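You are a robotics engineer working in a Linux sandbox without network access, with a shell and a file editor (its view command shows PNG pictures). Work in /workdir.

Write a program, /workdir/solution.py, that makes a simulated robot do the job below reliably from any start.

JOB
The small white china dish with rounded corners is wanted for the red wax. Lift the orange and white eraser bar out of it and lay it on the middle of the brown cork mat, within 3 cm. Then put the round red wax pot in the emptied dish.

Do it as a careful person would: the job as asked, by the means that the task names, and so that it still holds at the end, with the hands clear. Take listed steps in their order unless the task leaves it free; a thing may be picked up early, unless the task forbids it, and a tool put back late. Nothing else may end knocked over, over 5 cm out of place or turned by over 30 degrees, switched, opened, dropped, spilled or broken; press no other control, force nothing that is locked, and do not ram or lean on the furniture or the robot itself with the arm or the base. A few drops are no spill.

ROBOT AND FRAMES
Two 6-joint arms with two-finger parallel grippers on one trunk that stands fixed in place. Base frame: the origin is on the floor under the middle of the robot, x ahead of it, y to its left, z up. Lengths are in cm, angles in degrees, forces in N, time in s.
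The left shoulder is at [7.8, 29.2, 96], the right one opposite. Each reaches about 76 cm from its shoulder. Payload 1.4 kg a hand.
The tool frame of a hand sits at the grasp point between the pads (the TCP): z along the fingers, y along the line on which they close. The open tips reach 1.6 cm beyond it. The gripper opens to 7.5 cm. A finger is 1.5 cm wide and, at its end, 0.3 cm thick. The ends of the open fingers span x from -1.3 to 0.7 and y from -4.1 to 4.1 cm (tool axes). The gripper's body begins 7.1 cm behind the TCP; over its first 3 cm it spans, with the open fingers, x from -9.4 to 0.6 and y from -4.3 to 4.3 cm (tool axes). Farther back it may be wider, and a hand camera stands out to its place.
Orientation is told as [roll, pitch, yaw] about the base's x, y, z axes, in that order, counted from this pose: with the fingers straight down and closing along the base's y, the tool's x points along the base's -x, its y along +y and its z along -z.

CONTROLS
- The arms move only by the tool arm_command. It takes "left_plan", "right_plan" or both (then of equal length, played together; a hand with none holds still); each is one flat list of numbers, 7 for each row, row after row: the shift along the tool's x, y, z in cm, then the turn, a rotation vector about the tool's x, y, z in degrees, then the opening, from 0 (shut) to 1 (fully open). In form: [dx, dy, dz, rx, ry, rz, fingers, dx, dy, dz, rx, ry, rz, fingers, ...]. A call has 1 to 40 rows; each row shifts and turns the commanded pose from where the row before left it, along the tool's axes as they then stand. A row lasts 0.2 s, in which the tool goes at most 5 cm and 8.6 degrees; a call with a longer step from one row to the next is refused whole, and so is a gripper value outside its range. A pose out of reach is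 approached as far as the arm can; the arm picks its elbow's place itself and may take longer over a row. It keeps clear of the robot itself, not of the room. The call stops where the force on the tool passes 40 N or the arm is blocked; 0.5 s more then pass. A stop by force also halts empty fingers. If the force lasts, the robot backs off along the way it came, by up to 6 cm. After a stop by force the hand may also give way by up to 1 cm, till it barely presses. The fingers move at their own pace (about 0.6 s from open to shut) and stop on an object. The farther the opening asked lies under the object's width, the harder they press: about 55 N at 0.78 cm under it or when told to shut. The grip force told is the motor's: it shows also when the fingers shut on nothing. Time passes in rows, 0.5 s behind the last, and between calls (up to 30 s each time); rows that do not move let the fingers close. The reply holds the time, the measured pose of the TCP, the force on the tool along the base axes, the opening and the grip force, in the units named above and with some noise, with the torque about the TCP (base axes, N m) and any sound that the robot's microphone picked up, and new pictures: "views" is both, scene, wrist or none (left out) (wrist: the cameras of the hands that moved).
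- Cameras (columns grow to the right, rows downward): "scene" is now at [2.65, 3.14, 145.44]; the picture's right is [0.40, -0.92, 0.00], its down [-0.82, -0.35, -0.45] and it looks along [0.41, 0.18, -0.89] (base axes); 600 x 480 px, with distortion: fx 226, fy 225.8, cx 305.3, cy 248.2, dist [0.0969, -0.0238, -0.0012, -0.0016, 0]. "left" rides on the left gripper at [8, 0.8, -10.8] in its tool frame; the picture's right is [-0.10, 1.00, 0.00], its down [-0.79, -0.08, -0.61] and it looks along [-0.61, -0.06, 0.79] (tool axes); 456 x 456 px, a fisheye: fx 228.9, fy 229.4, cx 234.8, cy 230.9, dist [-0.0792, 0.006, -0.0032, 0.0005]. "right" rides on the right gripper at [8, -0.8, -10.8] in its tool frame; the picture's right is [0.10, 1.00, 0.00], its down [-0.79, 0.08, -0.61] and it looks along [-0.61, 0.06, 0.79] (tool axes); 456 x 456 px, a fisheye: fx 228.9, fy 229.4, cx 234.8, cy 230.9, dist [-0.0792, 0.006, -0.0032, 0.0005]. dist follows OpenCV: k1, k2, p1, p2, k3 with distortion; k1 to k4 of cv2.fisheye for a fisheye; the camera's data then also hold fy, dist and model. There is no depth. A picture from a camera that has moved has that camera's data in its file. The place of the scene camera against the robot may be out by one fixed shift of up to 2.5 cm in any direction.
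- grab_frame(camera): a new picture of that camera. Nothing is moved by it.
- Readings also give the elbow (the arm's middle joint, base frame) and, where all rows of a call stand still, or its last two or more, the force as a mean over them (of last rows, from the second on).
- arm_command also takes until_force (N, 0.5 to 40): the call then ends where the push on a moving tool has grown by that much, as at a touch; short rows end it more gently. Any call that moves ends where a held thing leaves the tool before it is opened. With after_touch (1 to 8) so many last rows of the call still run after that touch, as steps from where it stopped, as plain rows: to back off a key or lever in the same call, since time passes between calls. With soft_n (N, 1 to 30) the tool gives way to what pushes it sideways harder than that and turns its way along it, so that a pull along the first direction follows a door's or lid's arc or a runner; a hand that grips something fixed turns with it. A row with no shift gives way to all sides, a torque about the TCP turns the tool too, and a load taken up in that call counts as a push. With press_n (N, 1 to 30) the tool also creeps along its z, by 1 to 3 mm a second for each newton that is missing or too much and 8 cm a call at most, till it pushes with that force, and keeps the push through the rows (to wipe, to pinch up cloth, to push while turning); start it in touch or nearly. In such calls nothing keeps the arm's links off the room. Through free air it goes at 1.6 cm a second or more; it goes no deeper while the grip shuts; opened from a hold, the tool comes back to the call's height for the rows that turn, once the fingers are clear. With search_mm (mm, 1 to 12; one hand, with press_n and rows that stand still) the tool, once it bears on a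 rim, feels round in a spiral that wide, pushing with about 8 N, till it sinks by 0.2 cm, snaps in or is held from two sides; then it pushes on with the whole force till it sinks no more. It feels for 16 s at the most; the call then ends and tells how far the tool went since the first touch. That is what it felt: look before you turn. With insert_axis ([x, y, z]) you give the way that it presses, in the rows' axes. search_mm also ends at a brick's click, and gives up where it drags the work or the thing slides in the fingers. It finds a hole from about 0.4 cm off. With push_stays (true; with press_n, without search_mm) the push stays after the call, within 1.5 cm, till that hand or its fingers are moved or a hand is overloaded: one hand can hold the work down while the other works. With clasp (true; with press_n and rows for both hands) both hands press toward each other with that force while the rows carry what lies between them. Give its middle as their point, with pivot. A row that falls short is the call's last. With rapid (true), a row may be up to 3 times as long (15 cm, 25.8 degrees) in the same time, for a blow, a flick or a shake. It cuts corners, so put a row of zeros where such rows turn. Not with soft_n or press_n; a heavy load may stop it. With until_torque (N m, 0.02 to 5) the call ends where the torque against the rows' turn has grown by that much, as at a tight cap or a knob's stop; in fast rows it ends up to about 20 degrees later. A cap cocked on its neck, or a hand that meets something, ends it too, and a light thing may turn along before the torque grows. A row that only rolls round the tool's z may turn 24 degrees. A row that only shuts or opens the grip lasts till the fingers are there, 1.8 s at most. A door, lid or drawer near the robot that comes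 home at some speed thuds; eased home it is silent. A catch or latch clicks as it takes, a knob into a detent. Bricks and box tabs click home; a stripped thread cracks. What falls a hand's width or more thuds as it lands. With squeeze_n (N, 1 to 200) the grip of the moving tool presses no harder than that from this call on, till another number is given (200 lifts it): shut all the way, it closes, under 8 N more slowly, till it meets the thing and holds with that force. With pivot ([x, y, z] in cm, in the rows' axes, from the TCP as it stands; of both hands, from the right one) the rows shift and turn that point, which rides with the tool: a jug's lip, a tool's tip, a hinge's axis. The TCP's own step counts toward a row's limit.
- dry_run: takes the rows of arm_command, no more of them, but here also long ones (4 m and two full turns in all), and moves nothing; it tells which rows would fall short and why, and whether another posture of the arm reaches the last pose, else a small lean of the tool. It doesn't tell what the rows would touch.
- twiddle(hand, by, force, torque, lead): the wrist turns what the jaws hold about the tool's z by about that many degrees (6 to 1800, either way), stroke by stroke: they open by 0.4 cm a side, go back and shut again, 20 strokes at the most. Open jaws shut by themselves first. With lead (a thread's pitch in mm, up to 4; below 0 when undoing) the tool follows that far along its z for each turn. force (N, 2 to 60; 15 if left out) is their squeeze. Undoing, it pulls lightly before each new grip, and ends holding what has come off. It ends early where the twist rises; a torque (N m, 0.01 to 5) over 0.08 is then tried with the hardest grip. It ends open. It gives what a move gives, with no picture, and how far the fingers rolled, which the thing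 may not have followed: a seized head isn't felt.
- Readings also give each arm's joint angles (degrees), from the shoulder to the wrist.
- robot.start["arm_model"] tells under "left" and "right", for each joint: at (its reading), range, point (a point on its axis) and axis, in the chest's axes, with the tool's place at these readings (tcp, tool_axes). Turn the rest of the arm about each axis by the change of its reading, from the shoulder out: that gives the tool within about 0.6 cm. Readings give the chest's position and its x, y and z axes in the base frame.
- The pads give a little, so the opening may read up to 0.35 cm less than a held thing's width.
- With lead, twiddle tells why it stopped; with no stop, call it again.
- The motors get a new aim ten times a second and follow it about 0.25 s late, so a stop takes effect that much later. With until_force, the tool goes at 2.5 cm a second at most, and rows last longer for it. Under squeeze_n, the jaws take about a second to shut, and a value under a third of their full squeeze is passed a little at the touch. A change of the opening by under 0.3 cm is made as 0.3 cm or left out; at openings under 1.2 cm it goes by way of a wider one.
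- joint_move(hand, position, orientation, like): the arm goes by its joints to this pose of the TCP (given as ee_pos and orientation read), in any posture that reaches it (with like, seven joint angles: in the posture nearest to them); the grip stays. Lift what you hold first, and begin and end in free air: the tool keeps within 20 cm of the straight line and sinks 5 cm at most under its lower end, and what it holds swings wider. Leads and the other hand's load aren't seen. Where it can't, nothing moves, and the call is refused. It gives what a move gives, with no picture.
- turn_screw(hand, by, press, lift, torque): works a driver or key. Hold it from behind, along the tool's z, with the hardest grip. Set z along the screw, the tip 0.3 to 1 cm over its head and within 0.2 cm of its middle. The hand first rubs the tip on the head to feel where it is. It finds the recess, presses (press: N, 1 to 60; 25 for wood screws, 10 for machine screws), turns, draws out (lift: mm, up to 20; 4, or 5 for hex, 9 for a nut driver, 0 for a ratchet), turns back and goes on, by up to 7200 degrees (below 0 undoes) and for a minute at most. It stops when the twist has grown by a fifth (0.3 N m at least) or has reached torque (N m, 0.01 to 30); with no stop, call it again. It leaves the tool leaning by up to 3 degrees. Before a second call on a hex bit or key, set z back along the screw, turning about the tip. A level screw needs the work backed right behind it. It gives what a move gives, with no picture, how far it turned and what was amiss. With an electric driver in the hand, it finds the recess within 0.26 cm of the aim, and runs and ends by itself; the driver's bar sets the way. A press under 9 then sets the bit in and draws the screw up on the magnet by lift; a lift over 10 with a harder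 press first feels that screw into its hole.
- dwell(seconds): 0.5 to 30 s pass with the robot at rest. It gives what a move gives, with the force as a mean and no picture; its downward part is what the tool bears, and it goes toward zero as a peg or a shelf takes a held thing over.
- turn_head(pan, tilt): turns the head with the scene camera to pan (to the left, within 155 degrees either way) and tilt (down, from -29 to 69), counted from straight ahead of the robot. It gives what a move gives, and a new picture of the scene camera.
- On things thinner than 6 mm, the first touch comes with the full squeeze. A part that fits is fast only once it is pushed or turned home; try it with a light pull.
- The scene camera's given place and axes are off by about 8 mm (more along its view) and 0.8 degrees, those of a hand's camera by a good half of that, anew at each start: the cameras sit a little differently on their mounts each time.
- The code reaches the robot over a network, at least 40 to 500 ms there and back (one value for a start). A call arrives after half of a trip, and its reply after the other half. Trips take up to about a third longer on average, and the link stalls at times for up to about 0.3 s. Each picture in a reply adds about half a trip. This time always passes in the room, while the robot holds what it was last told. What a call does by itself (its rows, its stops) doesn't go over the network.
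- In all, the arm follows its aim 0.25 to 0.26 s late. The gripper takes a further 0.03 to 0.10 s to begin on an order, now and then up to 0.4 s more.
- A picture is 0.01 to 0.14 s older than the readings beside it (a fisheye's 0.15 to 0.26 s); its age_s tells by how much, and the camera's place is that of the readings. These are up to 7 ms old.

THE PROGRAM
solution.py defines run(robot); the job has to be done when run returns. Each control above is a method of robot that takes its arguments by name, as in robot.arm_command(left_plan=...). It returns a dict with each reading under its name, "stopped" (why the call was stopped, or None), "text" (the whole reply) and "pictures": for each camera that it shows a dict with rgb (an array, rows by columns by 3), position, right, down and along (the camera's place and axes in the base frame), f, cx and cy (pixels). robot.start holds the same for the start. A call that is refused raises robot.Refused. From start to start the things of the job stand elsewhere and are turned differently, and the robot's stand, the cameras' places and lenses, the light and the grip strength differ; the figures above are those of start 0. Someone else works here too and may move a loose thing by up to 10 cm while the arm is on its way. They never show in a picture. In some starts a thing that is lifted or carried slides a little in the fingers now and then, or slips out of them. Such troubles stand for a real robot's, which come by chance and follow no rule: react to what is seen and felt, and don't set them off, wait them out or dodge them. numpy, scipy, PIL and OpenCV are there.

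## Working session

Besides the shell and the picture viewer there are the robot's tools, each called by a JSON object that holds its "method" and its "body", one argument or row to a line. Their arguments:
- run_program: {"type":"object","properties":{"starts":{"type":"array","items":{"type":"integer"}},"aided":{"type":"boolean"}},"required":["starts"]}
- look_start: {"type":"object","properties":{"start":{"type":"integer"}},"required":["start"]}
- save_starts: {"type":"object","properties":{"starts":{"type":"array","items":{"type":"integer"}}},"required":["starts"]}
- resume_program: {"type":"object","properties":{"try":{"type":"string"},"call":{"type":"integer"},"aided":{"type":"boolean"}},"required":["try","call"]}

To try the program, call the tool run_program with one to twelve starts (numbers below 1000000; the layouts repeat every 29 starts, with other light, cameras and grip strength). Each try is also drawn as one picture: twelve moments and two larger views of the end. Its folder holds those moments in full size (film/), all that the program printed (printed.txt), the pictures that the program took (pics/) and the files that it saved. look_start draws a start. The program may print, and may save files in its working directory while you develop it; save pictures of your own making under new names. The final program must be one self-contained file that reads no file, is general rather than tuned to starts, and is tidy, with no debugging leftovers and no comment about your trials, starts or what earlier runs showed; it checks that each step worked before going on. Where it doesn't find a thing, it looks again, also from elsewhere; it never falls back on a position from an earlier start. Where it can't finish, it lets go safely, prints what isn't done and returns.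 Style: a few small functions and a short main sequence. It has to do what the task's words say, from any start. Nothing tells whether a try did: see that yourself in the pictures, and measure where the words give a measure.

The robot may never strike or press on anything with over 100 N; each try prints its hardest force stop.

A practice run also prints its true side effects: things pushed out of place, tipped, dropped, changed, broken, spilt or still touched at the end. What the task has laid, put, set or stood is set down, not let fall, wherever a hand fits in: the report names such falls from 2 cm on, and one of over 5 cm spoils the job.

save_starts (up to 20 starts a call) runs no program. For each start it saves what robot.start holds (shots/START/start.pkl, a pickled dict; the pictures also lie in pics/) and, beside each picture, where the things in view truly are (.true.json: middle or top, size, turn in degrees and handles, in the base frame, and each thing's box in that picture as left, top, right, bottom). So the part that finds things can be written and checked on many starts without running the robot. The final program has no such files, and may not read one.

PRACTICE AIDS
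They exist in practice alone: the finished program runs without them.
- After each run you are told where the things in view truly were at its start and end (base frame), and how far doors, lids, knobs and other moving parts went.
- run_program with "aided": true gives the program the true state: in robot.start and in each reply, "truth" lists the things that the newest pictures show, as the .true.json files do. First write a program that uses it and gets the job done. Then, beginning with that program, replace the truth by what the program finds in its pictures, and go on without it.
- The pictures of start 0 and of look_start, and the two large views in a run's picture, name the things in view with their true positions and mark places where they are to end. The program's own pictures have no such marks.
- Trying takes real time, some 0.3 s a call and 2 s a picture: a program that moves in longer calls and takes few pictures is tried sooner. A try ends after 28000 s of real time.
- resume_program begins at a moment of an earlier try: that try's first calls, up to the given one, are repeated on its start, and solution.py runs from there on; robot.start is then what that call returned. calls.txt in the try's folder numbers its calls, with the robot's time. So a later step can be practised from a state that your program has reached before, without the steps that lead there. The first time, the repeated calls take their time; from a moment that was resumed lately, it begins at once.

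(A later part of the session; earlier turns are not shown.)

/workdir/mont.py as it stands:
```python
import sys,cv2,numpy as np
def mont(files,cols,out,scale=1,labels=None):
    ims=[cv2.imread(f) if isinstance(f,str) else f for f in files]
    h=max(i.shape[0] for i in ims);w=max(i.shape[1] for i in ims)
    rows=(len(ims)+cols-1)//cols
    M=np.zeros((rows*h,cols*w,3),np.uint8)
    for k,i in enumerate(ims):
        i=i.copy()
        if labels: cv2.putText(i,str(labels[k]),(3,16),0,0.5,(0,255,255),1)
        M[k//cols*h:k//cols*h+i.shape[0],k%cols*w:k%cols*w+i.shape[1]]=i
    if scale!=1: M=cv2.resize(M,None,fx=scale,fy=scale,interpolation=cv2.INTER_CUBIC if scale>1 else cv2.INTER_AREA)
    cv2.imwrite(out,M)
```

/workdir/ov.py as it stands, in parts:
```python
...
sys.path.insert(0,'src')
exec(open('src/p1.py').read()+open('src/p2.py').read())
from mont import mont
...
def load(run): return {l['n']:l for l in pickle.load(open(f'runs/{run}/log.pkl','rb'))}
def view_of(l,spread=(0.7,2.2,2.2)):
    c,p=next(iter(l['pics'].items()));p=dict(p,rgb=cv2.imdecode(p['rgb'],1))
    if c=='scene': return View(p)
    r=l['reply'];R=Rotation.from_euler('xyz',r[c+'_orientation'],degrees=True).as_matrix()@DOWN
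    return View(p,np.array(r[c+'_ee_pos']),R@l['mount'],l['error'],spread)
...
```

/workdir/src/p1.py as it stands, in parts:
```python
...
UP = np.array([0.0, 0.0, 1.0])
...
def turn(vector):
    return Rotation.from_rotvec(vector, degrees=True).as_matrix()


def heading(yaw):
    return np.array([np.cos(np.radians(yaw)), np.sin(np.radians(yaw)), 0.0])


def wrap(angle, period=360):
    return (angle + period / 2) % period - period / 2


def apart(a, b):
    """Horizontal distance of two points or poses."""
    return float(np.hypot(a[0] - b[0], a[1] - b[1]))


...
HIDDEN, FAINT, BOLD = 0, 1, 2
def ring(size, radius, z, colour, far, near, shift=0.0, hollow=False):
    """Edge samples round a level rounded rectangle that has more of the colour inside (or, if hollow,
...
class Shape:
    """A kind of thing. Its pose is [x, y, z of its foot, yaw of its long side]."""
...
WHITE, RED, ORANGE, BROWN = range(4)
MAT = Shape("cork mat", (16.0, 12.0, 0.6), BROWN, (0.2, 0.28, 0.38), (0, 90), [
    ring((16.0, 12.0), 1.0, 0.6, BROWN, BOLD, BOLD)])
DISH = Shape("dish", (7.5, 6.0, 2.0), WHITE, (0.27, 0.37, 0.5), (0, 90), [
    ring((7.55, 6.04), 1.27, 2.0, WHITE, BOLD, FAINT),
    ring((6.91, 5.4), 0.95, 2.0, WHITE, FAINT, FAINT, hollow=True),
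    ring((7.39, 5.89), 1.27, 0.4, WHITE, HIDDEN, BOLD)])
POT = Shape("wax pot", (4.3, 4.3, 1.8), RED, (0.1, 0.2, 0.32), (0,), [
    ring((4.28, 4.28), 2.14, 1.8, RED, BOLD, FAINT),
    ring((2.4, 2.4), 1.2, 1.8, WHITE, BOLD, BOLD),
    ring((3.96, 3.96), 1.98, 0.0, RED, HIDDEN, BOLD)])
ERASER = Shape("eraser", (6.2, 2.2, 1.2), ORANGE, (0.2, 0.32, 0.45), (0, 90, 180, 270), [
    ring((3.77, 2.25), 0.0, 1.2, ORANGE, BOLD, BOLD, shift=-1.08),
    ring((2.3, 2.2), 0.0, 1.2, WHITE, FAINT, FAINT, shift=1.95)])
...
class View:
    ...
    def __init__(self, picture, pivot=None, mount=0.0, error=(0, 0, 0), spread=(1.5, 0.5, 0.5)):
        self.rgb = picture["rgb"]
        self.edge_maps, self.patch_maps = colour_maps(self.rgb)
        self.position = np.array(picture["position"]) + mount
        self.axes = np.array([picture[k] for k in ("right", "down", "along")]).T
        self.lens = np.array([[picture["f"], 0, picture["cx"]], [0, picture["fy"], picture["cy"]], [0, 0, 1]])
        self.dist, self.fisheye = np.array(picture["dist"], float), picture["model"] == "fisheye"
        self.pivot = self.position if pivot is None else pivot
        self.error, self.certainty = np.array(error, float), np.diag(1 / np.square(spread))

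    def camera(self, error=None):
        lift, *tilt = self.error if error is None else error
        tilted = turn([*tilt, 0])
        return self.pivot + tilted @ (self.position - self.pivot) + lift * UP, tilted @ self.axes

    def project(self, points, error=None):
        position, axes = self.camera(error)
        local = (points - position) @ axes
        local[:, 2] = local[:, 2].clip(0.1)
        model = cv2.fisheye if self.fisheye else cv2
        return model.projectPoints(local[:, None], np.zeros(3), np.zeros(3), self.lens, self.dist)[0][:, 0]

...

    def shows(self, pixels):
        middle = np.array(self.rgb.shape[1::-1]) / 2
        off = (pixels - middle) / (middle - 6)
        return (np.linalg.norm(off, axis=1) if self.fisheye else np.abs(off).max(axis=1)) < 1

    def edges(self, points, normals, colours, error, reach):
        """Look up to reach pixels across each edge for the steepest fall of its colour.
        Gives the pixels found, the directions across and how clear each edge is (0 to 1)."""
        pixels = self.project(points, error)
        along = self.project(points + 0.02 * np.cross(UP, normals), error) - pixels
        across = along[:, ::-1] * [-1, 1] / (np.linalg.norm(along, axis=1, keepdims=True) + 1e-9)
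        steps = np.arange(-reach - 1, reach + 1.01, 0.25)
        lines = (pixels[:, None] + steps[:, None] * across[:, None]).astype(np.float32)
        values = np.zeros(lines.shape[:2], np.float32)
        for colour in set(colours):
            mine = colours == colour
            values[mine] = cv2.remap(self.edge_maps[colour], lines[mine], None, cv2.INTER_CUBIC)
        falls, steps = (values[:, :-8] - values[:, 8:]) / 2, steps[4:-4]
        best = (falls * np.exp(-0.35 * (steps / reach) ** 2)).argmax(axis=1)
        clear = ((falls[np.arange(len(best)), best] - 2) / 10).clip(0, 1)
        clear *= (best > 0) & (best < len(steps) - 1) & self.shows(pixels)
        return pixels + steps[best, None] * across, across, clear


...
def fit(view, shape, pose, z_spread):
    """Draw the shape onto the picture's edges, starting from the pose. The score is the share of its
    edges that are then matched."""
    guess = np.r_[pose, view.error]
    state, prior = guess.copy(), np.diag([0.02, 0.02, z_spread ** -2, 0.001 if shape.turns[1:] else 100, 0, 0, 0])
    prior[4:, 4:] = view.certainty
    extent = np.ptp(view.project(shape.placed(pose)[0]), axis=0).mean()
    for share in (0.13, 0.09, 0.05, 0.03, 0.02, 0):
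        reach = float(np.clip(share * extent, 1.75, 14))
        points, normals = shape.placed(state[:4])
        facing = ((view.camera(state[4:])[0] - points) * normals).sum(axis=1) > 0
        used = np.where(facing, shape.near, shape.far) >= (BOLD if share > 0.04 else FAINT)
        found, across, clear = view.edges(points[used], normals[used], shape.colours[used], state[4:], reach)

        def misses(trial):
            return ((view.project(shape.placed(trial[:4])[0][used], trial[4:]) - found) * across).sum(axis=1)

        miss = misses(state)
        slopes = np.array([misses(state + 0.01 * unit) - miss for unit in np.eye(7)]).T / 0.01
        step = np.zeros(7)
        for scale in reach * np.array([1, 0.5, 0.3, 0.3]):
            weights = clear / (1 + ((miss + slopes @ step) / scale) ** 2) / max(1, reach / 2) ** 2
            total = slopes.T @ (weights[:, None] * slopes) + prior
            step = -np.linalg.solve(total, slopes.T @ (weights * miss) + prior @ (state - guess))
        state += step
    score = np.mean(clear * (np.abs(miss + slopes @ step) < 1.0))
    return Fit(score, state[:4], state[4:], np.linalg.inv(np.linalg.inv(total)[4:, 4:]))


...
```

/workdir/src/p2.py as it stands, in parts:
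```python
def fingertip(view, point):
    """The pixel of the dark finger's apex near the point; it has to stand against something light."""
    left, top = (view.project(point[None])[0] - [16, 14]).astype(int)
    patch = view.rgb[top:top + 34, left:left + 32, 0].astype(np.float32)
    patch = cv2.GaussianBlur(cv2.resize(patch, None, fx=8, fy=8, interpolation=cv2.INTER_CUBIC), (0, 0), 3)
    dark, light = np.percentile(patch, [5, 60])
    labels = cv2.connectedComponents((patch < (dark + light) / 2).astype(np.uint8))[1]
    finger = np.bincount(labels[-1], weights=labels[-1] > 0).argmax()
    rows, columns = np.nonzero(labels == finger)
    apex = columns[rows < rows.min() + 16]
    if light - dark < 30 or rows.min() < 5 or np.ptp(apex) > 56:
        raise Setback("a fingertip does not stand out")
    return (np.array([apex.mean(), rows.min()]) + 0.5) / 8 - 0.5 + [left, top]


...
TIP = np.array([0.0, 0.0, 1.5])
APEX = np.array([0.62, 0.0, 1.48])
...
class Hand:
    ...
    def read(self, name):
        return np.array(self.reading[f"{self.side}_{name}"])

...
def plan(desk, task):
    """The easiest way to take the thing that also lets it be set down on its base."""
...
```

View /workdir/v/o.png

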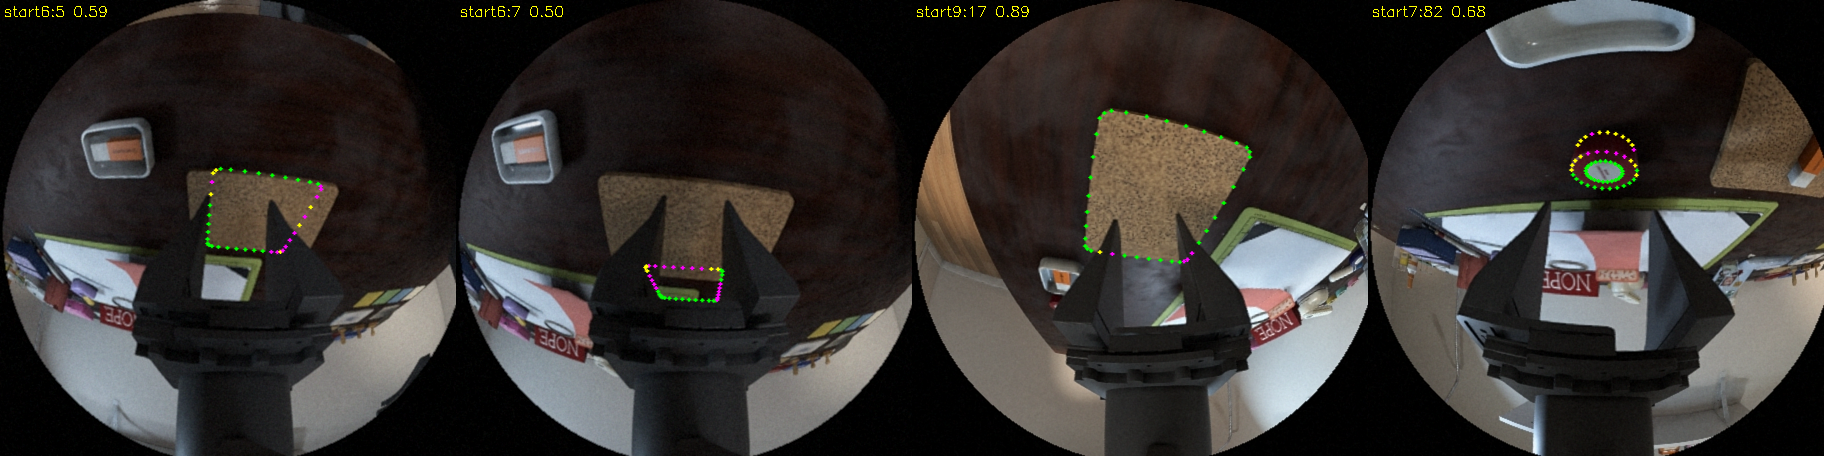

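```bash
cd /workdir && cat > mv.py <<'E'
import sys,pickle,glob,numpy as np
from scipy.spatial.transform import Rotation as Rot
np.set_printoptions(precision=2,suppress=True,linewidth=200)
rows=[]
for d in sorted(sum([glob.glob(f'runs/{a}_start*') for a in sys.argv[1:]],[])):
    L=pickle.load(open(d+'/log.pkl','rb'));prev={}
    for l in L:
        if 'side' not in l: continue
        h=l['side'];r=l['reply'];p=np.array(r[h+'_ee_pos']);R=Rot.from_euler('xyz',r[h+'_orientation'],degrees=True).as_matrix()@np.diag([-1.,1,-1])
        if h in prev and l['where'].endswith('go'):
            p0,R0=prev[h];plan=np.array(l['args'][h+'_plan']).reshape(-1,7);s=R0@plan[0,:3]*len(plan)
            o=p[:2]-[6,30 if h=='left' else -30];o/=np.linalg.norm(o);B=np.array([[*o,0],[-o[1],o[0],0],[0,0,1]])
            rows.append((d[5:],l['n'],l['where'],r[h+'_joint angles'][3],B@s,B@(p-p0-s)))
        prev[h]=p,R
def show(key,bins=(0,30,40,50,60,180)):
    for a,b in zip(bins,bins[1:]):
        m=np.array([x[5] for x in rows if x[2].endswith(key) and a<=x[3]<b])
        if len(m): print(key,'elbow',a,b,'n',len(m),'miss mean',m.mean(0),'sd',m.std(0),'min',m.min(0),'max',m.max(0))
if __name__=='__main__':
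    for k in ['pick>steer>go','put>steer>go','pick>lower>go','put>lower>go']: show(k)
    for d in sorted(set(x[0] for x in rows)):
        X=[x for x in rows if x[0]==d and x[2].endswith('put>rise>go')]
        print(d,[np.round(x[4]+x[5],1).tolist() for x in X if abs(x[4][2]-1.6)<.05])
E
python mv.py 007
```

```text
pick>steer>go elbow 0 30 n 6 miss mean [ 0.32 -0.02  1.11] sd [0.28 0.05 1.12] min [-0.22 -0.1  -1.22] max [0.64 0.06 1.95]
pick>steer>go elbow 30 40 n 6 miss mean [-0.29 -0.   -0.94] sd [0.27 0.03 0.99] min [-0.58 -0.04 -1.88] max [0.13 0.04 0.91]
pick>steer>go elbow 40 50 n 3 miss mean [ 0.19 -0.13  0.35] sd [0.04 0.09 0.13] min [ 0.14 -0.22  0.17] max [ 0.24 -0.01  0.44]
pick>steer>go elbow 50 60 n 17 miss mean [ 0.11 -0.04  0.17] sd [0.15 0.1  0.22] min [-0.07 -0.31 -0.14] max [0.43 0.13 0.54]
pick>steer>go elbow 60 180 n 38 miss mean [ 0.04 -0.    0.1 ] sd [0.21 0.07 0.55] min [-0.32 -0.15 -1.43] max [0.58 0.18 1.17]
put>steer>go elbow 50 60 n 5 miss mean [-0.03  0.07 -0.18] sd [0.16 0.1  0.41] min [-0.22 -0.13 -0.85] max [0.16 0.16 0.33]
put>steer>go elbow 60 180 n 34 miss mean [0.03 0.03 0.17] sd [0.23 0.1  0.6 ] min [-0.48 -0.13 -1.79] max [0.41 0.37 1.18]
pick>lower>go elbow 30 40 n 5 miss mean [0.07 0.   0.06] sd [0.11 0.02 0.55] min [-0.11 -0.03 -0.55] max [0.18 0.03 0.9 ]
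pick>lower>go elbow 50 60 n 10 miss mean [0.02 0.03 0.02] sd [0.05 0.07 0.1 ] min [-0.04 -0.05 -0.17] max [0.13 0.16 0.17]
pick>lower>go elbow 60 180 n 44 miss mean [0.04 0.   0.08] sd [0.09 0.04 0.19] min [-0.12 -0.14 -0.21] max [0.26 0.09 0.79]
put>lower>go elbow 50 60 n 2 miss mean [0.32 0.07 0.53] sd [0.09 0.02 0.45] min [0.23 0.05 0.09] max [0.41 0.09 0.98]
put>lower>go elbow 60 180 n 89 miss mean [0.04 0.02 0.08] sd [0.11 0.05 0.2 ] min [-0.23 -0.1  -0.52] max [0.46 0.2  0.81]
007_start1 [[0.4, 0.1, 1.3], [0.5, -0.1, 2.4], [0.3, -0.0, 0.8], [0.4, 0.0, 1.0], [0.6, 0.0, 1.5]]
007_start10 [[0.5, -0.0, 1.4], [0.6, 0.1, 1.4], [0.5, -0.0, 1.5], [0.5, -0.0, 1.9], [0.5, -0.0, 1.0]]
007_start11 [[0.3, -0.1, 1.0], [0.5, -0.0, 1.4], [0.2, -0.0, 1.0], [0.2, -0.0, 0.6]]
007_start2 [[0.3, 0.0, 1.3], [0.3, -0.0, 0.8], [0.3, -0.0, 1.1], [0.2, -0.0, 0.8]]
007_start3 [[0.5, 0.1, 1.2], [0.2, 0.0, 0.8], [0.1, -0.1, 1.0], [0.4, -0.0, 1.0]]
007_start4 [[0.4, 0.0, 1.2], [0.1, -0.0, 0.7], [0.2, -0.0, 0.9], [0.1, 0.0, 0.6]]
007_start5 [[0.2, -0.1, 1.1], [0.5, -0.0, 1.4], [-0.0, 0.0, 0.7], [1.0, 0.1, 1.7], [0.6, -0.0, 2.4]]
007_start6 []
007_start7 [[0.4, 0.1, 1.1], [0.4, 0.1, 0.7], [0.7, -0.0, 2.0], [0.1, 0.0, 0.7]]
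007_start9 [[0.4, 0.0, 1.3], [0.8, -0.0, 1.7], [0.4, -0.1, 1.1], [0.7, 0.1, 1.6]]
```

```bash
cd /workdir && cat > fm.py <<'E'
from ov import *
FINGER=np.array([[0.65,0,1.55],[0.65,0.3,1.55],[-0.8,0,1.55],[-2.0,0,-0.3],[-4.6,0,-4.5],[0.65,0,-5.5],[0.65,1.9,-4.5],[0.65,1.6,-6]])
ims=[]
for run,n in [('007_start6',7),('007_start7',82),('007_start9',17),('007_start1',None),('007_start10',None),('007_start4',None)]:
    L=load(run)
    if n is None: n=[k for k,l in L.items() if l['pics'] and 'put' in l['where']][{'007_start1':1,'007_start10':-3,'007_start4':-1}[run]]
    l=L[n];v=view_of(l);w=l['reply'][l['side']+'_width'];tip,ax=l['tip'],l['axes']
    if run=='007_start9': v.position=v.position+ax@[0.52,-0.07,0.03]
    im=cv2.resize((255*(v.rgb[...,::-1]/255.)**0.6).astype(np.uint8),None,fx=2,fy=2,interpolation=cv2.INTER_CUBIC)
    for s in(-1,1):
        P=tip+((FINGER+[0,w/2,0])*[1,s,1]-TIP)@ax.T
        px=v.project(P);h=cv2.convexHull(((px*2+.5)*16).astype(np.int32));cv2.polylines(im,[h],True,(0,255,0),1,cv2.LINE_AA,4)
    ims.append(im[330:730,150:790])
mont(ims,3,'v/o.png')
E
python fm.py
```

```text
(no output)
```

View /workdir/v/o.png

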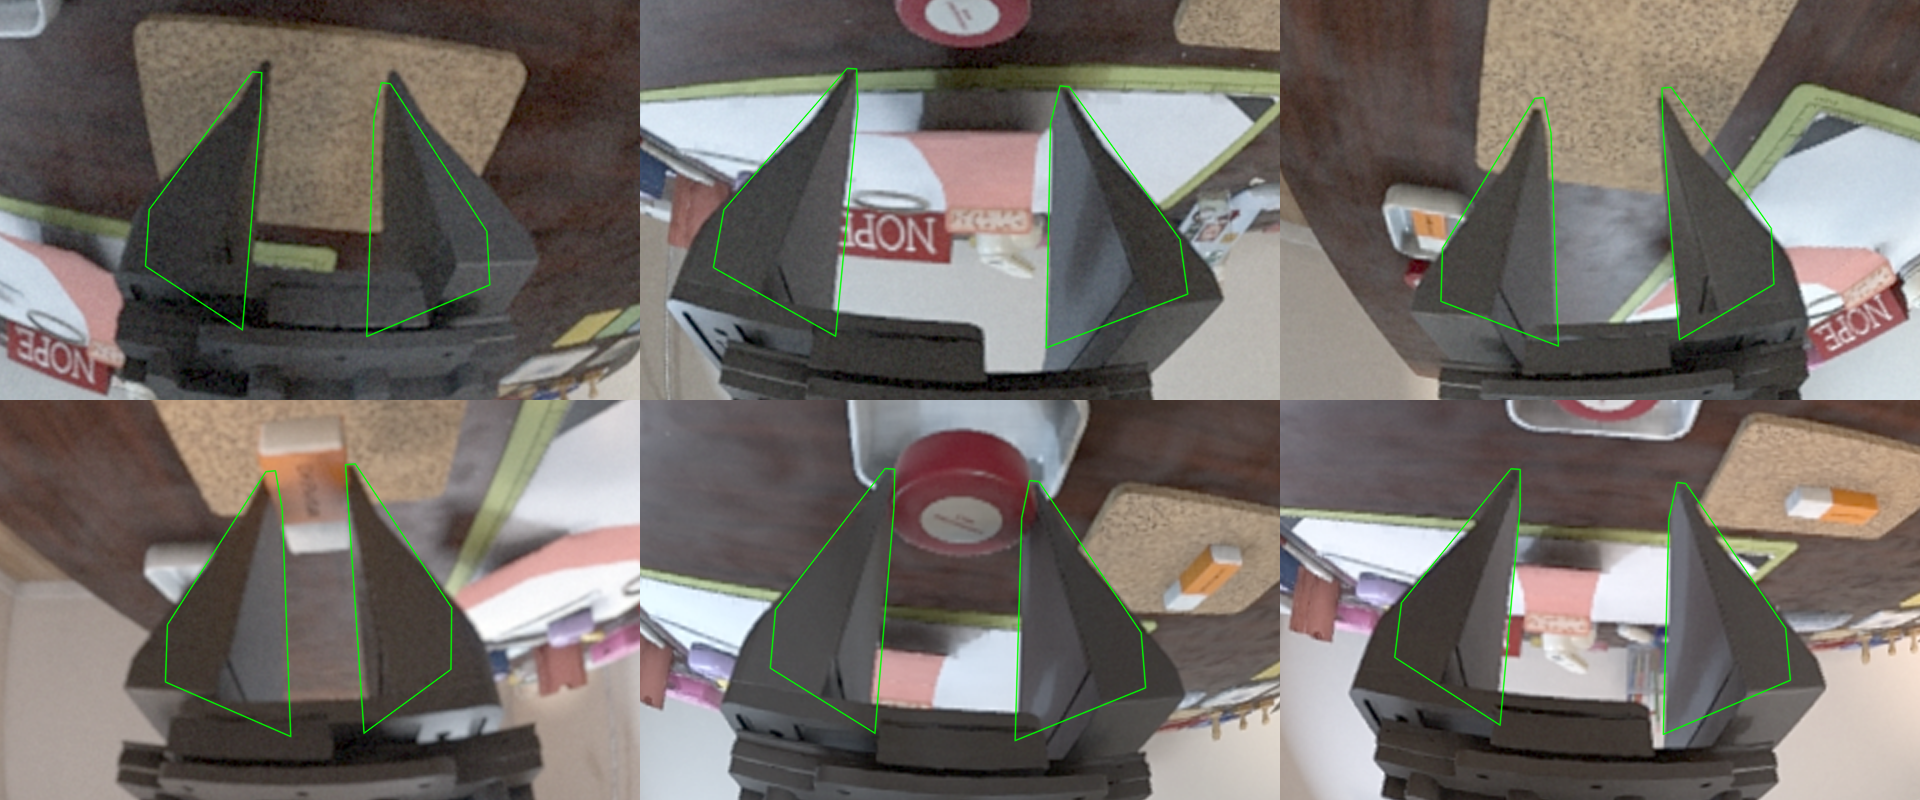

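```bash
cd /workdir && cat > g1.py <<'E'
from ov import *
ims=[];lab=[]
for d in sorted(glob.glob('runs/00[67]_start*')):
    L=load(d[5:])
    for side in ('right','left'):
        G=[l for l in L.values() if l['pics'] and l['where'].startswith('gauge') and l['side']==side][1:]
        for l in G:
            v=view_of(l);w=l['reply'][side+'_width'];tip,ax=l['tip'],l['axes']
            row=[]
            for s in(-1,1):
                P=tip+ax@(APEX-TIP)+s*ax[:,1]*(w+.36)/2;c=v.project(P[None])[0]
                try: q=fingertip(v,P)
                except Setback: q=None
                S=4;M=np.array([[S,0,-(c[0]-16)*S],[0,S,-(c[1]-14)*S]])
                im=cv2.warpAffine(v.rgb[...,::-1],M,(32*S,36*S),flags=cv2.INTER_CUBIC);im=(im*(230/np.percentile(im,99))).clip(0,255).astype(np.uint8)
                if q is not None: u=q@M[:,:2].T+M[:,2];cv2.circle(im,(int(u[0]),int(u[1])),2,(0,255,0),-1)
                row.append(im)
            ims.append(np.hstack(row));lab.append(d[9:]+side[0]+str(l['n']))
mont(ims,6,'v/o.png',labels=lab)
E
python g1.py
```

```text
(no output)
```

View /workdir/v/o.png

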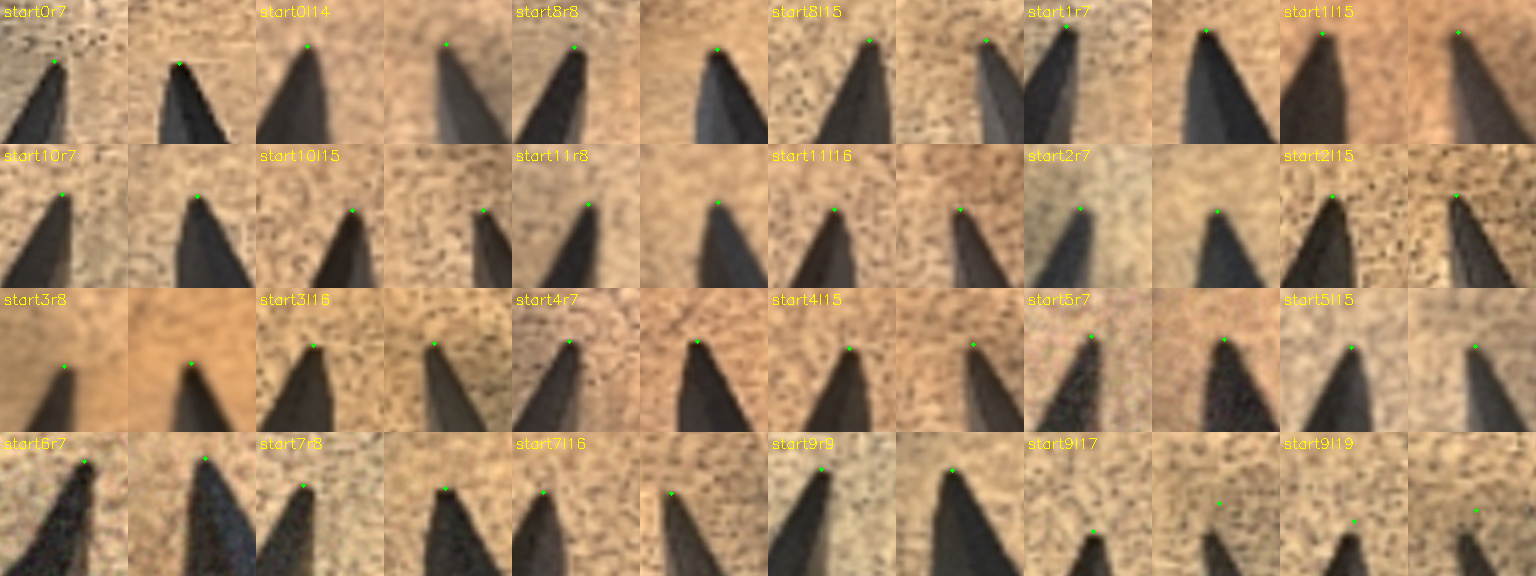

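```bash
cd /workdir && python - <<'E'
p=open('src/p1.py').read()
p=p.replace('''        self.error, self.certainty = np.array(error, float), np.diag(1 / np.square(spread))
''','''        self.error, self.certainty = np.array(error, float), np.diag(1 / np.square(spread))
        self.free = np.zeros(self.rgb.shape[:2], np.uint8)
        self.free[6:-6, 6:-6] = 1
        if self.fisheye:
            radius = len(self.free) // 2
            self.free &= cv2.circle(np.zeros_like(self.free), (radius, radius), radius - 6, 1, -1)
''')
old=p[p.index("    def shows(self"):p.index("    def edges(self")]
p=p.replace(old,'''    def cover(self, corners):
        """Leave out what a convex body with these corners hides."""
        outline = cv2.convexHull(self.project(corners).round().astype(np.int32))
        cv2.polylines(cv2.fillConvexPoly(self.free, outline, 0), [outline], True, 0, 4)

    def shows(self, pixels):
        columns, rows = pixels.round().clip(0, np.array(self.free.shape[::-1]) - 1).astype(int).T
        return self.free[rows, columns] > 0

''')
p=p.replace('''        clear *= (best > 0) & (best < len(steps) - 1) & self.shows(pixels)
        return pixels + steps[best, None] * across, across, clear
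''','''        found = pixels + steps[best, None] * across
        return found, across, clear * ((best > 0) & (best < len(steps) - 1) & self.shows(found))
''')
p=p.replace('''    score = np.mean(clear * (np.abs(miss + slopes @ step) < 1.0))
''','''    in_sight = view.shows(view.project(points[used], state[4:])) | (clear > 0)
    score = np.sum(clear * (np.abs(miss + slopes @ step) < 1.0)) / max(in_sight.sum(), 0.7 * used.sum())
''')
open('src/p1.py','w').write(p)
s=open('src/p2.py').read()
s=s.replace('''    left, top = (view.project(point[None])[0] - [16, 14]).astype(int)
    patch = view.rgb[top:top + 34, left:left + 32, 0].astype(np.float32)''','''    left, top = (view.project(point[None])[0] - [22, 20]).astype(int)
    patch = view.rgb[top:top + 46, left:left + 44, 0].astype(np.float32)''')
s=s.replace("np.percentile(patch, [5, 60])","np.percentile(patch, [1, 65])")
s=s.replace('''WRIST = ''','''FINGER = np.array([[0.65, 0, 1.55], [0.65, 0.25, 1.55], [-2, 0, -0.3], [0.65, 0, -7], [0.65, 2.5, -6.3]])
WRIST = ''')
open('src/p2.py','w').write(s)
E
cat > ev.py <<'E'
# offline scoring of every logged picture against the truth
from ov import *
from multiprocessing import Pool
np.set_printoptions(precision=2,suppress=True,linewidth=200)
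N={DISH:'china paint palette',POT:'sealed wax pot',MAT:'cork piercing mat',ERASER:'eraser'}
def truth_of(l):
    T={}
    for t in l['reply'].get('truth',[]):
        for sh,n in N.items():
            if t['name']==n and 'centre' in t: T[sh]=np.r_[t['centre'][:2],t['foot_top_z'][0],t.get('turn_deg',t.get('turn',0)) or 0]
    return T
def covered(l):
    v=view_of(l)
    if 'side' in l:
        w=l['reply'][l['side']+'_width']
        for s in(-1,1): v.cover(l['tip']+((FINGER+[0,w/2,0])*[1,s,1]-TIP)@l['axes'].T)
    return v
if __name__=='__main__':
    l=[l for l in load('007_start1').values() if l['pics']][5];print([t for t in l['reply']['truth'] if t['name'] in N.values()])
E
python ev.py; python g1.py
```

```text
[{'name': 'eraser', 'centre': [52.0, -1.8, 77.0], 'size': [6.2, 2.2, 1.2], 'yaw': -45.0, 'tilt': 0, 'foot_top_z': [76.4, 77.6]}, {'name': 'cork piercing mat', 'top': [47.7, 15.2, 76.6], 'size': [14.0, 10.4], 'yaw': -47.0}, {'name': 'sealed wax pot', 'centre': [56.5, -12.8, 76.9], 'size': [4.3, 4.3, 1.8], 'yaw': -58.0, 'tilt': 0, 'foot_top_z': [76.0, 77.7]}, {'name': 'china paint palette', 'centre': [52.0, -1.8, 77.0], 'size': [7.5, 6.0, 2.0], 'yaw': -45.0, 'tilt': 0, 'foot_top_z': [76.0, 78.0]}, {'name': 'cork piercing mat', 'centre': [47.7, 15.2, 76.3], 'size': [16.0, 12.0, 0.6], 'yaw': -45.0, 'tilt': 0, 'foot_top_z': [76.0, 76.6]}]
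```

View /workdir/v/o.png

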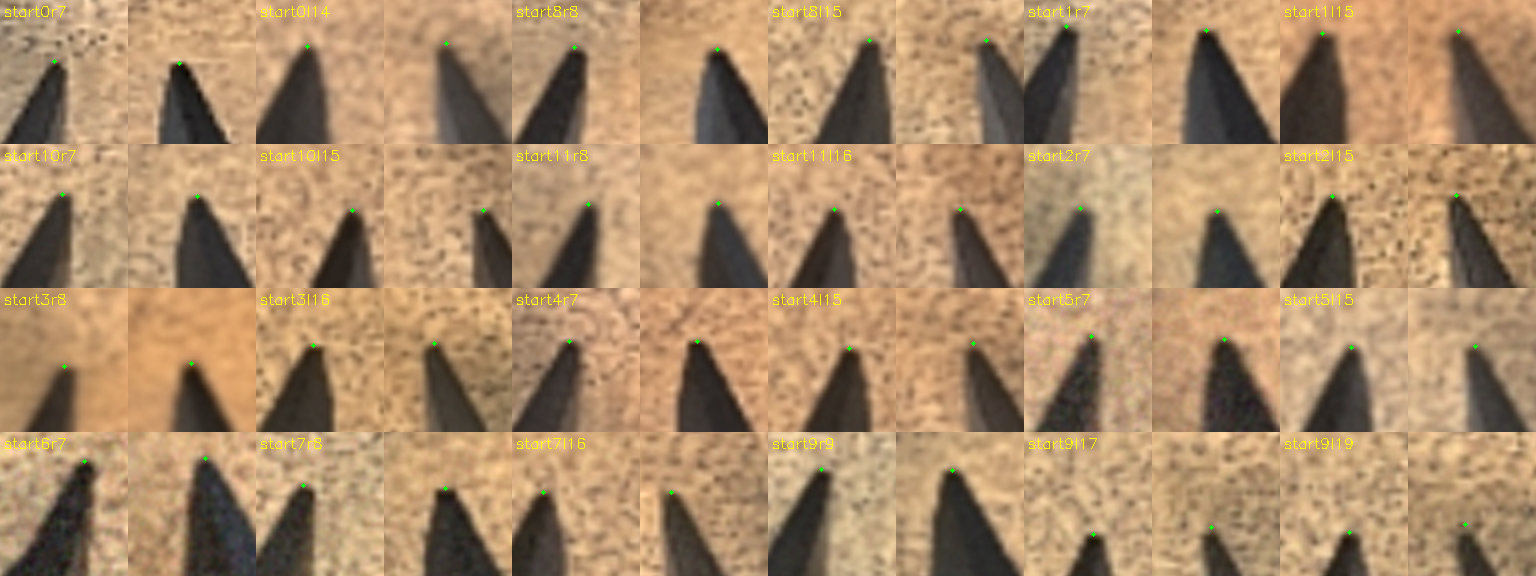

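```bash
cd /workdir && sed -i 's/patch < (dark + light) \/ 2/patch < 0.6 * dark + 0.4 * light/' src/p2.py && sed -i "s/t.get('turn_deg',t.get('turn',0)) or 0/t['yaw']/" ev.py && cat > cal.py <<'E'
from ev import *
from scipy.optimize import least_squares
S=[]
for d in sorted(glob.glob('runs/00[67]_start*')):
    for l in load(d[5:]).values():
        if not l['pics'] or 'side' not in l: continue
        T=truth_of(l);F=dict(l.get('fits',[]))
        if POT in T and DISH in T and 'dish' in F and F['dish'][0]>.6 and apart(T[POT],T[DISH])<12:
            v=covered(l);f=fit(v,DISH,F['dish'][1],.1);v.error,v.certainty=f.error,f.certainty
            pot=np.r_[f.pose[:3]+turn(UP*wrap(f.pose[3]-T[DISH][3],180))@(T[POT][:3]-T[DISH][:3]),0]
            if not v.shows(v.project(pot[None,:3]+UP))[0]: continue
            kind='held' if l['where'].endswith('put>steer>aim>sight>look') and apart(pot,l['tip'])<1 else 'low' if l['where'].endswith('put>aim>sight>look') and apart(pot,l['tip'])<1 else 'in' if apart(T[POT],T[DISH])<1 else 'desk'
            if kind=='desk' and apart(pot,l['tip'])>6: continue
            S.append((kind,v,pot,l))
def report(shape):
    R={}
    for kind,v,pot,l in S:
        f=fit(v,shape,pot,.5 if kind in('held','low') else .1);o=(pot[:3]-v.camera()[0])*[1,1,0];o/=np.linalg.norm(o);e=f.pose[:3]-pot[:3]
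        R.setdefault(kind,[]).append([e@o,e@np.cross(UP,o),e[2],f.score])
    for k,r in R.items(): print(k,len(r),'mean',np.mean(r,0),'sd',np.std(r,0),'minscore',np.min(r,0)[3].round(2))
report(POT)
for name,colour,r0,z0,part in [('lid far',RED,2.14,1.8,'far'),('lid near',RED,2.14,1.8,'near'),('label',WHITE,1.2,1.8,'all'),('foot',RED,1.98,0,'near')]:
    x=np.array([r0,z0])
    for it in range(3):
        obs=[]
        for kind,v,pot,l in S:
            if name=='foot' and kind in('low','in'): continue
            n=np.array([heading(a) for a in range(0,360,15)]);P=pot[:3]+n*x[0]+UP*x[1];facing=((v.camera()[0]-P)*n).sum(1)>0
            m=facing if part=='near' else ~facing if part=='far' else np.ones(24,bool)
            found,across,clear=v.edges(P[m],n[m],np.full(m.sum(),colour),v.error,3);obs.append((v,pot,n[m],found,across,clear))
        res=lambda x:np.concatenate([((v.project(pot[:3]+n*x[0]+UP*x[1])-f)*a).sum(1)*c for v,pot,n,f,a,c in obs])
        r=least_squares(res,x,loss='soft_l1',f_scale=.5);x=r.x
    print(name,x.round(3),'rms',r.fun.std().round(2),'clear',np.mean(np.concatenate([o[5] for o in obs])).round(2))
E
python cal.py
```

```text
held 38 mean [ 0.33  0.   -0.08  0.69] sd [0.15 0.04 0.07 0.06] minscore 0.55
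low 10 mean [ 0.52  0.02 -0.17  0.52] sd [0.27 0.05 0.09 0.04] minscore 0.44
in 11 mean [ 0.11 -0.   -0.06  0.79] sd [0.07 0.02 0.01 0.04] minscore 0.72
desk 17 mean [ 0.13  0.   -0.04  0.78] sd [0.11 0.07 0.02 0.05] minscore 0.69
lid far [2.04 1.8 ] rms 0.5 clear 0.53
lid near [2.13 1.75] rms 0.41 clear 0.26
label [1.16 1.88] rms 0.81 clear 0.98
foot [2.03 0.21] rms 0.71 clear 0.69
```

```bash
cd /workdir && python - <<'E'
src=open('cal.py').read().split('report(POT)')[0]
exec(src)
def mk(rl,zl,rw,zw,rf,zf): return Shape("wax pot",(4.3,4.3,1.8),RED,(0.1,0.2,0.32),(0,),[ring((2*rl,2*rl),rl,zl,RED,BOLD,FAINT),ring((2*rw,2*rw),rw,zw,WHITE,BOLD,BOLD),ring((2*rf,2*rf),rf,zf,RED,HIDDEN,BOLD)])
for x in [(2.04,1.8,1.16,1.88,2.03,.21),(2.06,1.8,1.2,1.85,2.0,.1),(2.08,1.78,1.2,1.8,2.0,.1),(2.08,1.8,1.22,1.82,2.05,.15)]:
    print(x);report(mk(*x))
for kind,v,pot,l in S:
    if kind=='held':
        t=[t for t in l['reply']['truth'] if t['name']=='sealed wax pot'][0];print(t['tilt'],t['foot_top_z'],t['centre'][2],end='; ')
E
```

```text
(2.04, 1.8, 1.16, 1.88, 2.03, 0.21)
held 38 mean [ 0.02 -0.    0.01  0.69] sd [0.13 0.04 0.06 0.05] minscore 0.55
low 10 mean [ 0.07  0.01 -0.    0.54] sd [0.27 0.05 0.11 0.05] minscore 0.46
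in 11 mean [-0.14 -0.    0.03  0.79] sd [0.06 0.02 0.01 0.03] minscore 0.74
desk 17 mean [-0.14  0.03  0.02  0.78] sd [0.06 0.08 0.01 0.04] minscore 0.7
(2.06, 1.8, 1.2, 1.85, 2.0, 0.1)
held 38 mean [ 0.23 -0.   -0.08  0.69] sd [0.15 0.04 0.07 0.06] minscore 0.55
low 10 mean [ 0.45  0.02 -0.17  0.53] sd [0.29 0.05 0.1  0.05] minscore 0.45
in 11 mean [-0.01  0.   -0.02  0.78] sd [0.06 0.02 0.01 0.03] minscore 0.73
desk 17 mean [ 0.01  0.02 -0.01  0.78] sd [0.04 0.07 0.02 0.05] minscore 0.67
(2.08, 1.78, 1.2, 1.8, 2.0, 0.1)
held 38 mean [ 0.13 -0.    0.01  0.69] sd [0.14 0.04 0.06 0.06] minscore 0.55
low 10 mean [ 0.49  0.01 -0.15  0.53] sd [0.29 0.05 0.1  0.05] minscore 0.46
in 11 mean [ 0.05  0.   -0.03  0.79] sd [0.06 0.02 0.01 0.03] minscore 0.73
desk 17 mean [ 0.04  0.02 -0.01  0.78] sd [0.05 0.07 0.02 0.05] minscore 0.66
(2.08, 1.8, 1.22, 1.82, 2.05, 0.15)
held 38 mean [ 0.21 -0.01 -0.05  0.68] sd [0.14 0.04 0.1  0.06] minscore 0.55
low 10 mean [ 0.66  0.01 -0.26  0.53] sd [0.29 0.05 0.09 0.05] minscore 0.45
in 11 mean [ 0.06  0.   -0.04  0.79] sd [0.06 0.02 0.01 0.03] minscore 0.74
desk 17 mean [ 0.1   0.01 -0.03  0.78] sd [0.07 0.07 0.02 0.05] minscore 0.67
2 [80.1, 82.0] 81.1; 1 [81.2, 83.0] 82.1; 1 [79.0, 80.9] 80.0; 1 [78.5, 80.4] 79.4; 1 [78.5, 80.4] 79.4; 1 [81.8, 83.7] 82.7; 1 [80.0, 81.8] 80.9; 1 [78.5, 80.4] 79.4; 1 [78.8, 80.6] 79.7; 1 [81.4, 83.3] 82.4; 2 [79.1, 81.0] 80.0; 2 [79.1, 81.0] 80.0; 2 [80.2, 82.1] 81.1; 2 [80.0, 81.9] 80.9; 2 [79.3, 81.2] 80.2; 4 [80.2, 82.3] 81.3; 5 [79.9, 82.0] 80.9; 3 [79.7, 81.8] 80.8; 2 [79.9, 81.8] 80.9; 2 [79.9, 81.8] 80.9; 1 [80.0, 81.9] 80.9; 3 [79.6, 81.6] 80.6; 3 [79.7, 81.7] 80.7; 3 [80.0, 82.1] 81.0; 3 [78.8, 80.9] 79.9; 1 [80.5, 82.3] 81.4; 1 [80.2, 82.1] 81.2; 2 [79.7, 81.6] 80.7; 1 [81.5, 83.4] 82.4; 3 [78.8, 80.8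] 79.8; 3 [78.8, 80.8] 79.8; 4 [78.6, 80.7] 79.7; 0 [79.9, 81.7] 80.8; 1 [80.0, 81.9] 81.0; 1 [79.1, 80.9] 80.0; 2 [81.5, 83.5] 82.5; 1 [78.6, 80.5] 79.6; 1 [78.6, 80.5] 79.6; 
```

```bash
cd /workdir && python - <<'E'
src=open('cal.py').read().split('report(POT)')[0]
exec(src)
import copy
def mk(rl,zl,rw,zw,rf,zf): return Shape("wax pot",(4.3,4.3,1.8),RED,(0.1,0.2,0.32),(0,),[ring((2*rl,2*rl),rl,zl,RED,BOLD,FAINT),ring((2*rw,2*rw),rw,zw,WHITE,BOLD,BOLD),ring((2*rf,2*rf),rf,zf,RED,HIDDEN,BOLD)])
for x in [(2.14,1.8,1.2,1.8,1.98,0),(2.08,1.78,1.2,1.8,2.0,.1),(2.06,1.78,1.19,1.8,2.0,.1),(2.06,1.75,1.2,1.76,2.0,.05)]:
  sh=mk(*x)
  for zs,ts in[(.5,.01),(.15,.01),(.5,3),(.15,3)]:
    R=[]
    for kind,v,pot,l in S:
        if kind!='held': continue
        w=copy.copy(v);w.certainty=np.diag([1e4,ts**-2,ts**-2])
        f=fit(w,sh,pot,zs);c1,a1=w.camera(f.error);c0,a0=v.camera();got=c0+a0@a1.T@(f.pose[:3]+.9*UP-c1)
        t=pot[:3].copy();t[2]=[t for t in l['reply']['truth'] if t['name']=='sealed wax pot'][0]['centre'][2]
        o=(pot[:3]-c0)*[1,1,0];o/=np.linalg.norm(o);e=got-t;R.append([e@o,e@np.cross(UP,o),e[2],f.score])
    print(x,zs,ts,np.mean(R,0),np.std(R,0))
E
```

```text
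(2.14, 1.8, 1.2, 1.8, 1.98, 0) 0.5 0.01 [ 0.34  0.   -0.15  0.68] [0.16 0.05 0.08 0.06]
(2.14, 1.8, 1.2, 1.8, 1.98, 0) 0.15 0.01 [ 0.31  0.   -0.13  0.68] [0.15 0.04 0.06 0.06]
(2.14, 1.8, 1.2, 1.8, 1.98, 0) 0.5 3 [ 0.27 -0.   -0.12  0.7 ] [0.13 0.04 0.06 0.06]
(2.14, 1.8, 1.2, 1.8, 1.98, 0) 0.15 3 [ 0.25 -0.   -0.1   0.7 ] [0.13 0.04 0.05 0.06]
(2.08, 1.78, 1.2, 1.8, 2.0, 0.1) 0.5 0.01 [ 0.14 -0.   -0.06  0.68] [0.15 0.04 0.07 0.06]
(2.08, 1.78, 1.2, 1.8, 2.0, 0.1) 0.15 0.01 [ 0.15 -0.   -0.06  0.69] [0.14 0.04 0.06 0.06]
(2.08, 1.78, 1.2, 1.8, 2.0, 0.1) 0.5 3 [ 0.05 -0.01 -0.01  0.7 ] [0.1  0.04 0.07 0.06]
(2.08, 1.78, 1.2, 1.8, 2.0, 0.1) 0.15 3 [ 0.08 -0.01 -0.03  0.7 ] [0.11 0.04 0.05 0.06]
(2.06, 1.78, 1.19, 1.8, 2.0, 0.1) 0.5 0.01 [ 0.12 -0.   -0.04  0.69] [0.15 0.04 0.07 0.06]
(2.06, 1.78, 1.19, 1.8, 2.0, 0.1) 0.15 0.01 [ 0.13 -0.   -0.05  0.69] [0.14 0.04 0.06 0.06]
(2.06, 1.78, 1.19, 1.8, 2.0, 0.1) 0.5 3 [ 0.05 -0.01 -0.01  0.7 ] [0.1  0.04 0.06 0.06]
(2.06, 1.78, 1.19, 1.8, 2.0, 0.1) 0.15 3 [ 0.08 -0.01 -0.02  0.7 ] [0.1  0.04 0.05 0.06]
(2.06, 1.75, 1.2, 1.76, 2.0, 0.05) 0.5 0.01 [ 0.17 -0.   -0.03  0.68] [0.15 0.04 0.07 0.06]
(2.06, 1.75, 1.2, 1.76, 2.0, 0.05) 0.15 0.01 [ 0.18 -0.   -0.04  0.68] [0.14 0.04 0.06 0.06]
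(2.06, 1.75, 1.2, 1.76, 2.0, 0.05) 0.5 3 [ 0.08 -0.01  0.01  0.7 ] [0.1  0.04 0.06 0.06]
(2.06, 1.75, 1.2, 1.76, 2.0, 0.05) 0.15 3 [ 0.12 -0.01 -0.01  0.69] [0.11 0.04 0.06 0.06]
```

```bash
cd /workdir && python - <<'E'
from ev import *
for run in ['007_start11','007_start4']:
    L=load(run);seen=False
    for n,l in L.items():
        if 'side' not in l: continue
        if 'put>lower' in l['where']: seen=True
        T=truth_of(l)
        if seen or 'put>steer>aim' in l['where'] or 'pick>aim' in l['where']:
            print(n,l['where'][10:],l['tip'],l['reply'][l['side']+'_force'],'mat',T.get(MAT),'er',T.get(ERASER), [(a,f[1]) for a,f in l.get('fits',[]) if a=='eraser'])
        if seen and l['where'].endswith('put>sight>look'): break
E
```

```text
31 pick>aim>sight>look [44.74 -8.25 76.86] [-0.3, 1.3, 1.8] mat [ 40.7   8.1  76.  -45. ] er [ 44.9  -8.8  76.4 -45. ] [('eraser', array([ 44.66,  -8.29,  76.38, 318.98]))]
37 put>steer>aim>sight>look [41.09  8.11 81.82] [-4.5, -4.8, -0.1] mat [ 40.7   8.1  76.  -45. ] er [41.2  7.6 81.3 44. ] [('eraser', array([41.16,  8.29, 81.19, 46.47]))]
39 put>steer>aim>sight>look [40.38  8.72 80.59] [0.7, -0.2, 1.3] mat [ 40.7   8.1  76.  -45. ] er [40.5  8.2 80.4 44. ] [('eraser', array([40.5 ,  8.88, 80.28, 47.32]))]
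41 put>steer>aim>sight>look [40.34  8.59 79.33] [0.1, 0.9, 1.6] mat [ 40.7   8.1  76.  -45. ] er [40.4  8.1 79.1 44. ] [('eraser', array([40.47,  8.74, 78.98, 47.25]))]
42 put>lower>go [40.37  8.55 78.46] [-4.0, -4.4, -0.1] mat [ 40.7   8.1  76.  -45. ] er [40.4  8.1 78.3 44. ] []
43 put>lower>go [40.48  8.59 77.7 ] [-0.8, -0.7, 0.9] mat [ 40.7   8.1  76.  -45. ] er [40.5  8.2 77.5 44. ] []
44 put>lower>go [40.51  8.65 76.93] [-0.5, 0.5, 2.3] mat [ 40.7   8.1  76.  -45. ] er [40.5  8.2 76.8 44. ] []
45 put>lower>go [40.46  8.61 76.79] [0.4, -0.1, 2.1] mat [ 40.7   8.1  76.  -45. ] er [40.5  8.1 76.6 44. ] []
46 put>aim>sight>look [40.46  8.61 76.79] [-0.3, 0.4, 1.2] mat [ 40.7   8.1  76.  -45. ] er [40.5  8.1 76.6 44. ] [('eraser', array([40.61,  8.76, 76.46, 46.79]))]
47 put>grip [40.44  8.63 76.8 ] [-1.3, -2.9, 1.4] mat [ 41.2   7.6  76.  -45. ] er [40.9  7.7 76.6 44. ] []
48 put>rise>go [40.79  9.02 78.2 ] [-6.6, -7.6, 0.5] mat [ 41.2   7.6  76.  -45. ] er [40.9  7.7 76.6 44. ] []
49 put>rise>go [40.21  8.39 81.51] [-5.0, -4.8, -2.9] mat [ 41.2   7.6  76.  -45. ] er [40.9  7.7 76.6 44. ] []
50 put>rise>go [40.48  8.77 83.51] [-3.4, -3.4, -1.9] mat [ 41.2   7.6  76.  -45. ] er [40.9  7.7 76.6 44. ] []
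51 put>sight>look [40.49  8.77 83.53] [-1.7, -2.4, -1.7] mat [ 41.2   7.6  76.  -45. ] er [40.9  7.7 76.6 44. ] [('eraser', array([41.  ,  8.2 , 76.56, 47.07]))]
29 pick>aim>sight>look [44.93 -1.9  76.78] [-0.3, -0.4, 1.4] mat [ 40.7  15.2  76.  -45. ] er [ 44.9  -1.7  76.4 -45. ] [('eraser', array([ 44.94,  -1.8 ,  76.4 , 312.61]))]
35 put>steer>aim>sight>look [40.77 15.01 80.75] [2.7, -1.7, -0.4] mat [ 40.7  15.2  76.  -45. ] er [ 40.6  14.9  80.7 -45. ] [('eraser', array([ 40.82,  14.95,  80.51, -47.43]))]
37 put>steer>aim>sight>look [40.85 15.33 80.41] [1.4, -1.0, -0.2] mat [ 40.7  15.2  76.  -45. ] er [ 40.7  15.2  80.3 -45. ] [('eraser', array([ 40.88,  15.26,  80.15, -47.44]))]
39 put>steer>aim>sight>look [41.11 15.26 79.91] [-0.4, 0.3, 0.7] mat [ 40.7  15.2  76.  -45. ] er [ 40.9  15.2  79.8 -45. ] [('eraser', array([ 41.05,  15.32,  79.79, -47.44]))]
40 put>lower>go [40.78 15.36 79.14] [0.0, 0.3, 1.5] mat [ 40.7  15.2  76.  -45. ] er [ 40.7  15.3  78.9 -45. ] []
41 put>lower>go [40.92 15.21 78.25] [3.4, -0.8, -0.4] mat [ 40.7  15.2  76.  -45. ] er [ 40.8  15.2  78.1 -45. ] []
42 put>lower>go [40.87 15.29 77.46] [-1.0, 0.8, 1.0] mat [ 40.7  15.2  76.  -45. ] er [ 40.7  15.3  77.3 -45. ] []
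43 put>lower>go [40.83 15.31 76.78] [0.0, 0.2, 1.9] mat [ 40.7  15.2  76.  -45. ] er [ 40.7  15.3  76.6 -45. ] []
44 put>lower>go [40.82 15.27 76.77] [-1.5, 1.0, 3.9] mat [ 40.7  15.2  76.  -45. ] er [ 40.7  15.3  76.6 -45. ] []
45 put>lower>go [40.82 15.28 76.77] [-1.1, 0.7, 4.4] mat [ 40.7  15.2  76.  -45. ] er [ 40.7  15.3  76.6 -45. ] []
46 put>lower>go [40.83 15.21 76.67] [-1.9, 1.3, 4.4] mat [ 40.7  15.2  76.  -45. ] er [ 40.7  15.3  76.6 -45. ] []
47 put>aim>sight>look [40.83 15.21 76.68] [-2.1, 0.7, 4.8] mat [ 40.7  15.2  76.  -45. ] er [ 40.7  15.3  76.6 -45. ] [('eraser', array([ 40.9 ,  15.19,  76.46, -47.62]))]
48 put>grip [41.1  15.22 76.78] [-1.1, 0.6, 4.5] mat [ 40.5  14.9  76.  -45. ] er [ 40.6  15.   76.6 -45. ] []
49 put>rise>go [41.19 15.15 77.47] [-4.4, 2.1, -1.2] mat [ 40.5  14.9  76.  -45. ] er [ 40.6  15.   76.6 -45. ] []
50 put>rise>go [40.88 15.33 82.26] [3.3, -0.9, -3.1] mat [ 40.5  14.9  76.  -45. ] er [ 40.6  15.   76.6 -45. ] []
51 put>rise>go [41.16 15.26 83.08] [0.3, 0.6, -2.1] mat [ 40.5  14.9  76.  -45. ] er [ 40.6  15.   76.6 -45. ] []
52 put>sight>look [41.16 15.25 83.07] [-0.4, 0.8, -1.8] mat [ 40.5  14.9  76.  -45. ] er [ 40.6  15.   76.6 -45. ] [('eraser', array([ 40.7 ,  14.97,  76.54, 312.4 ]))]
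```

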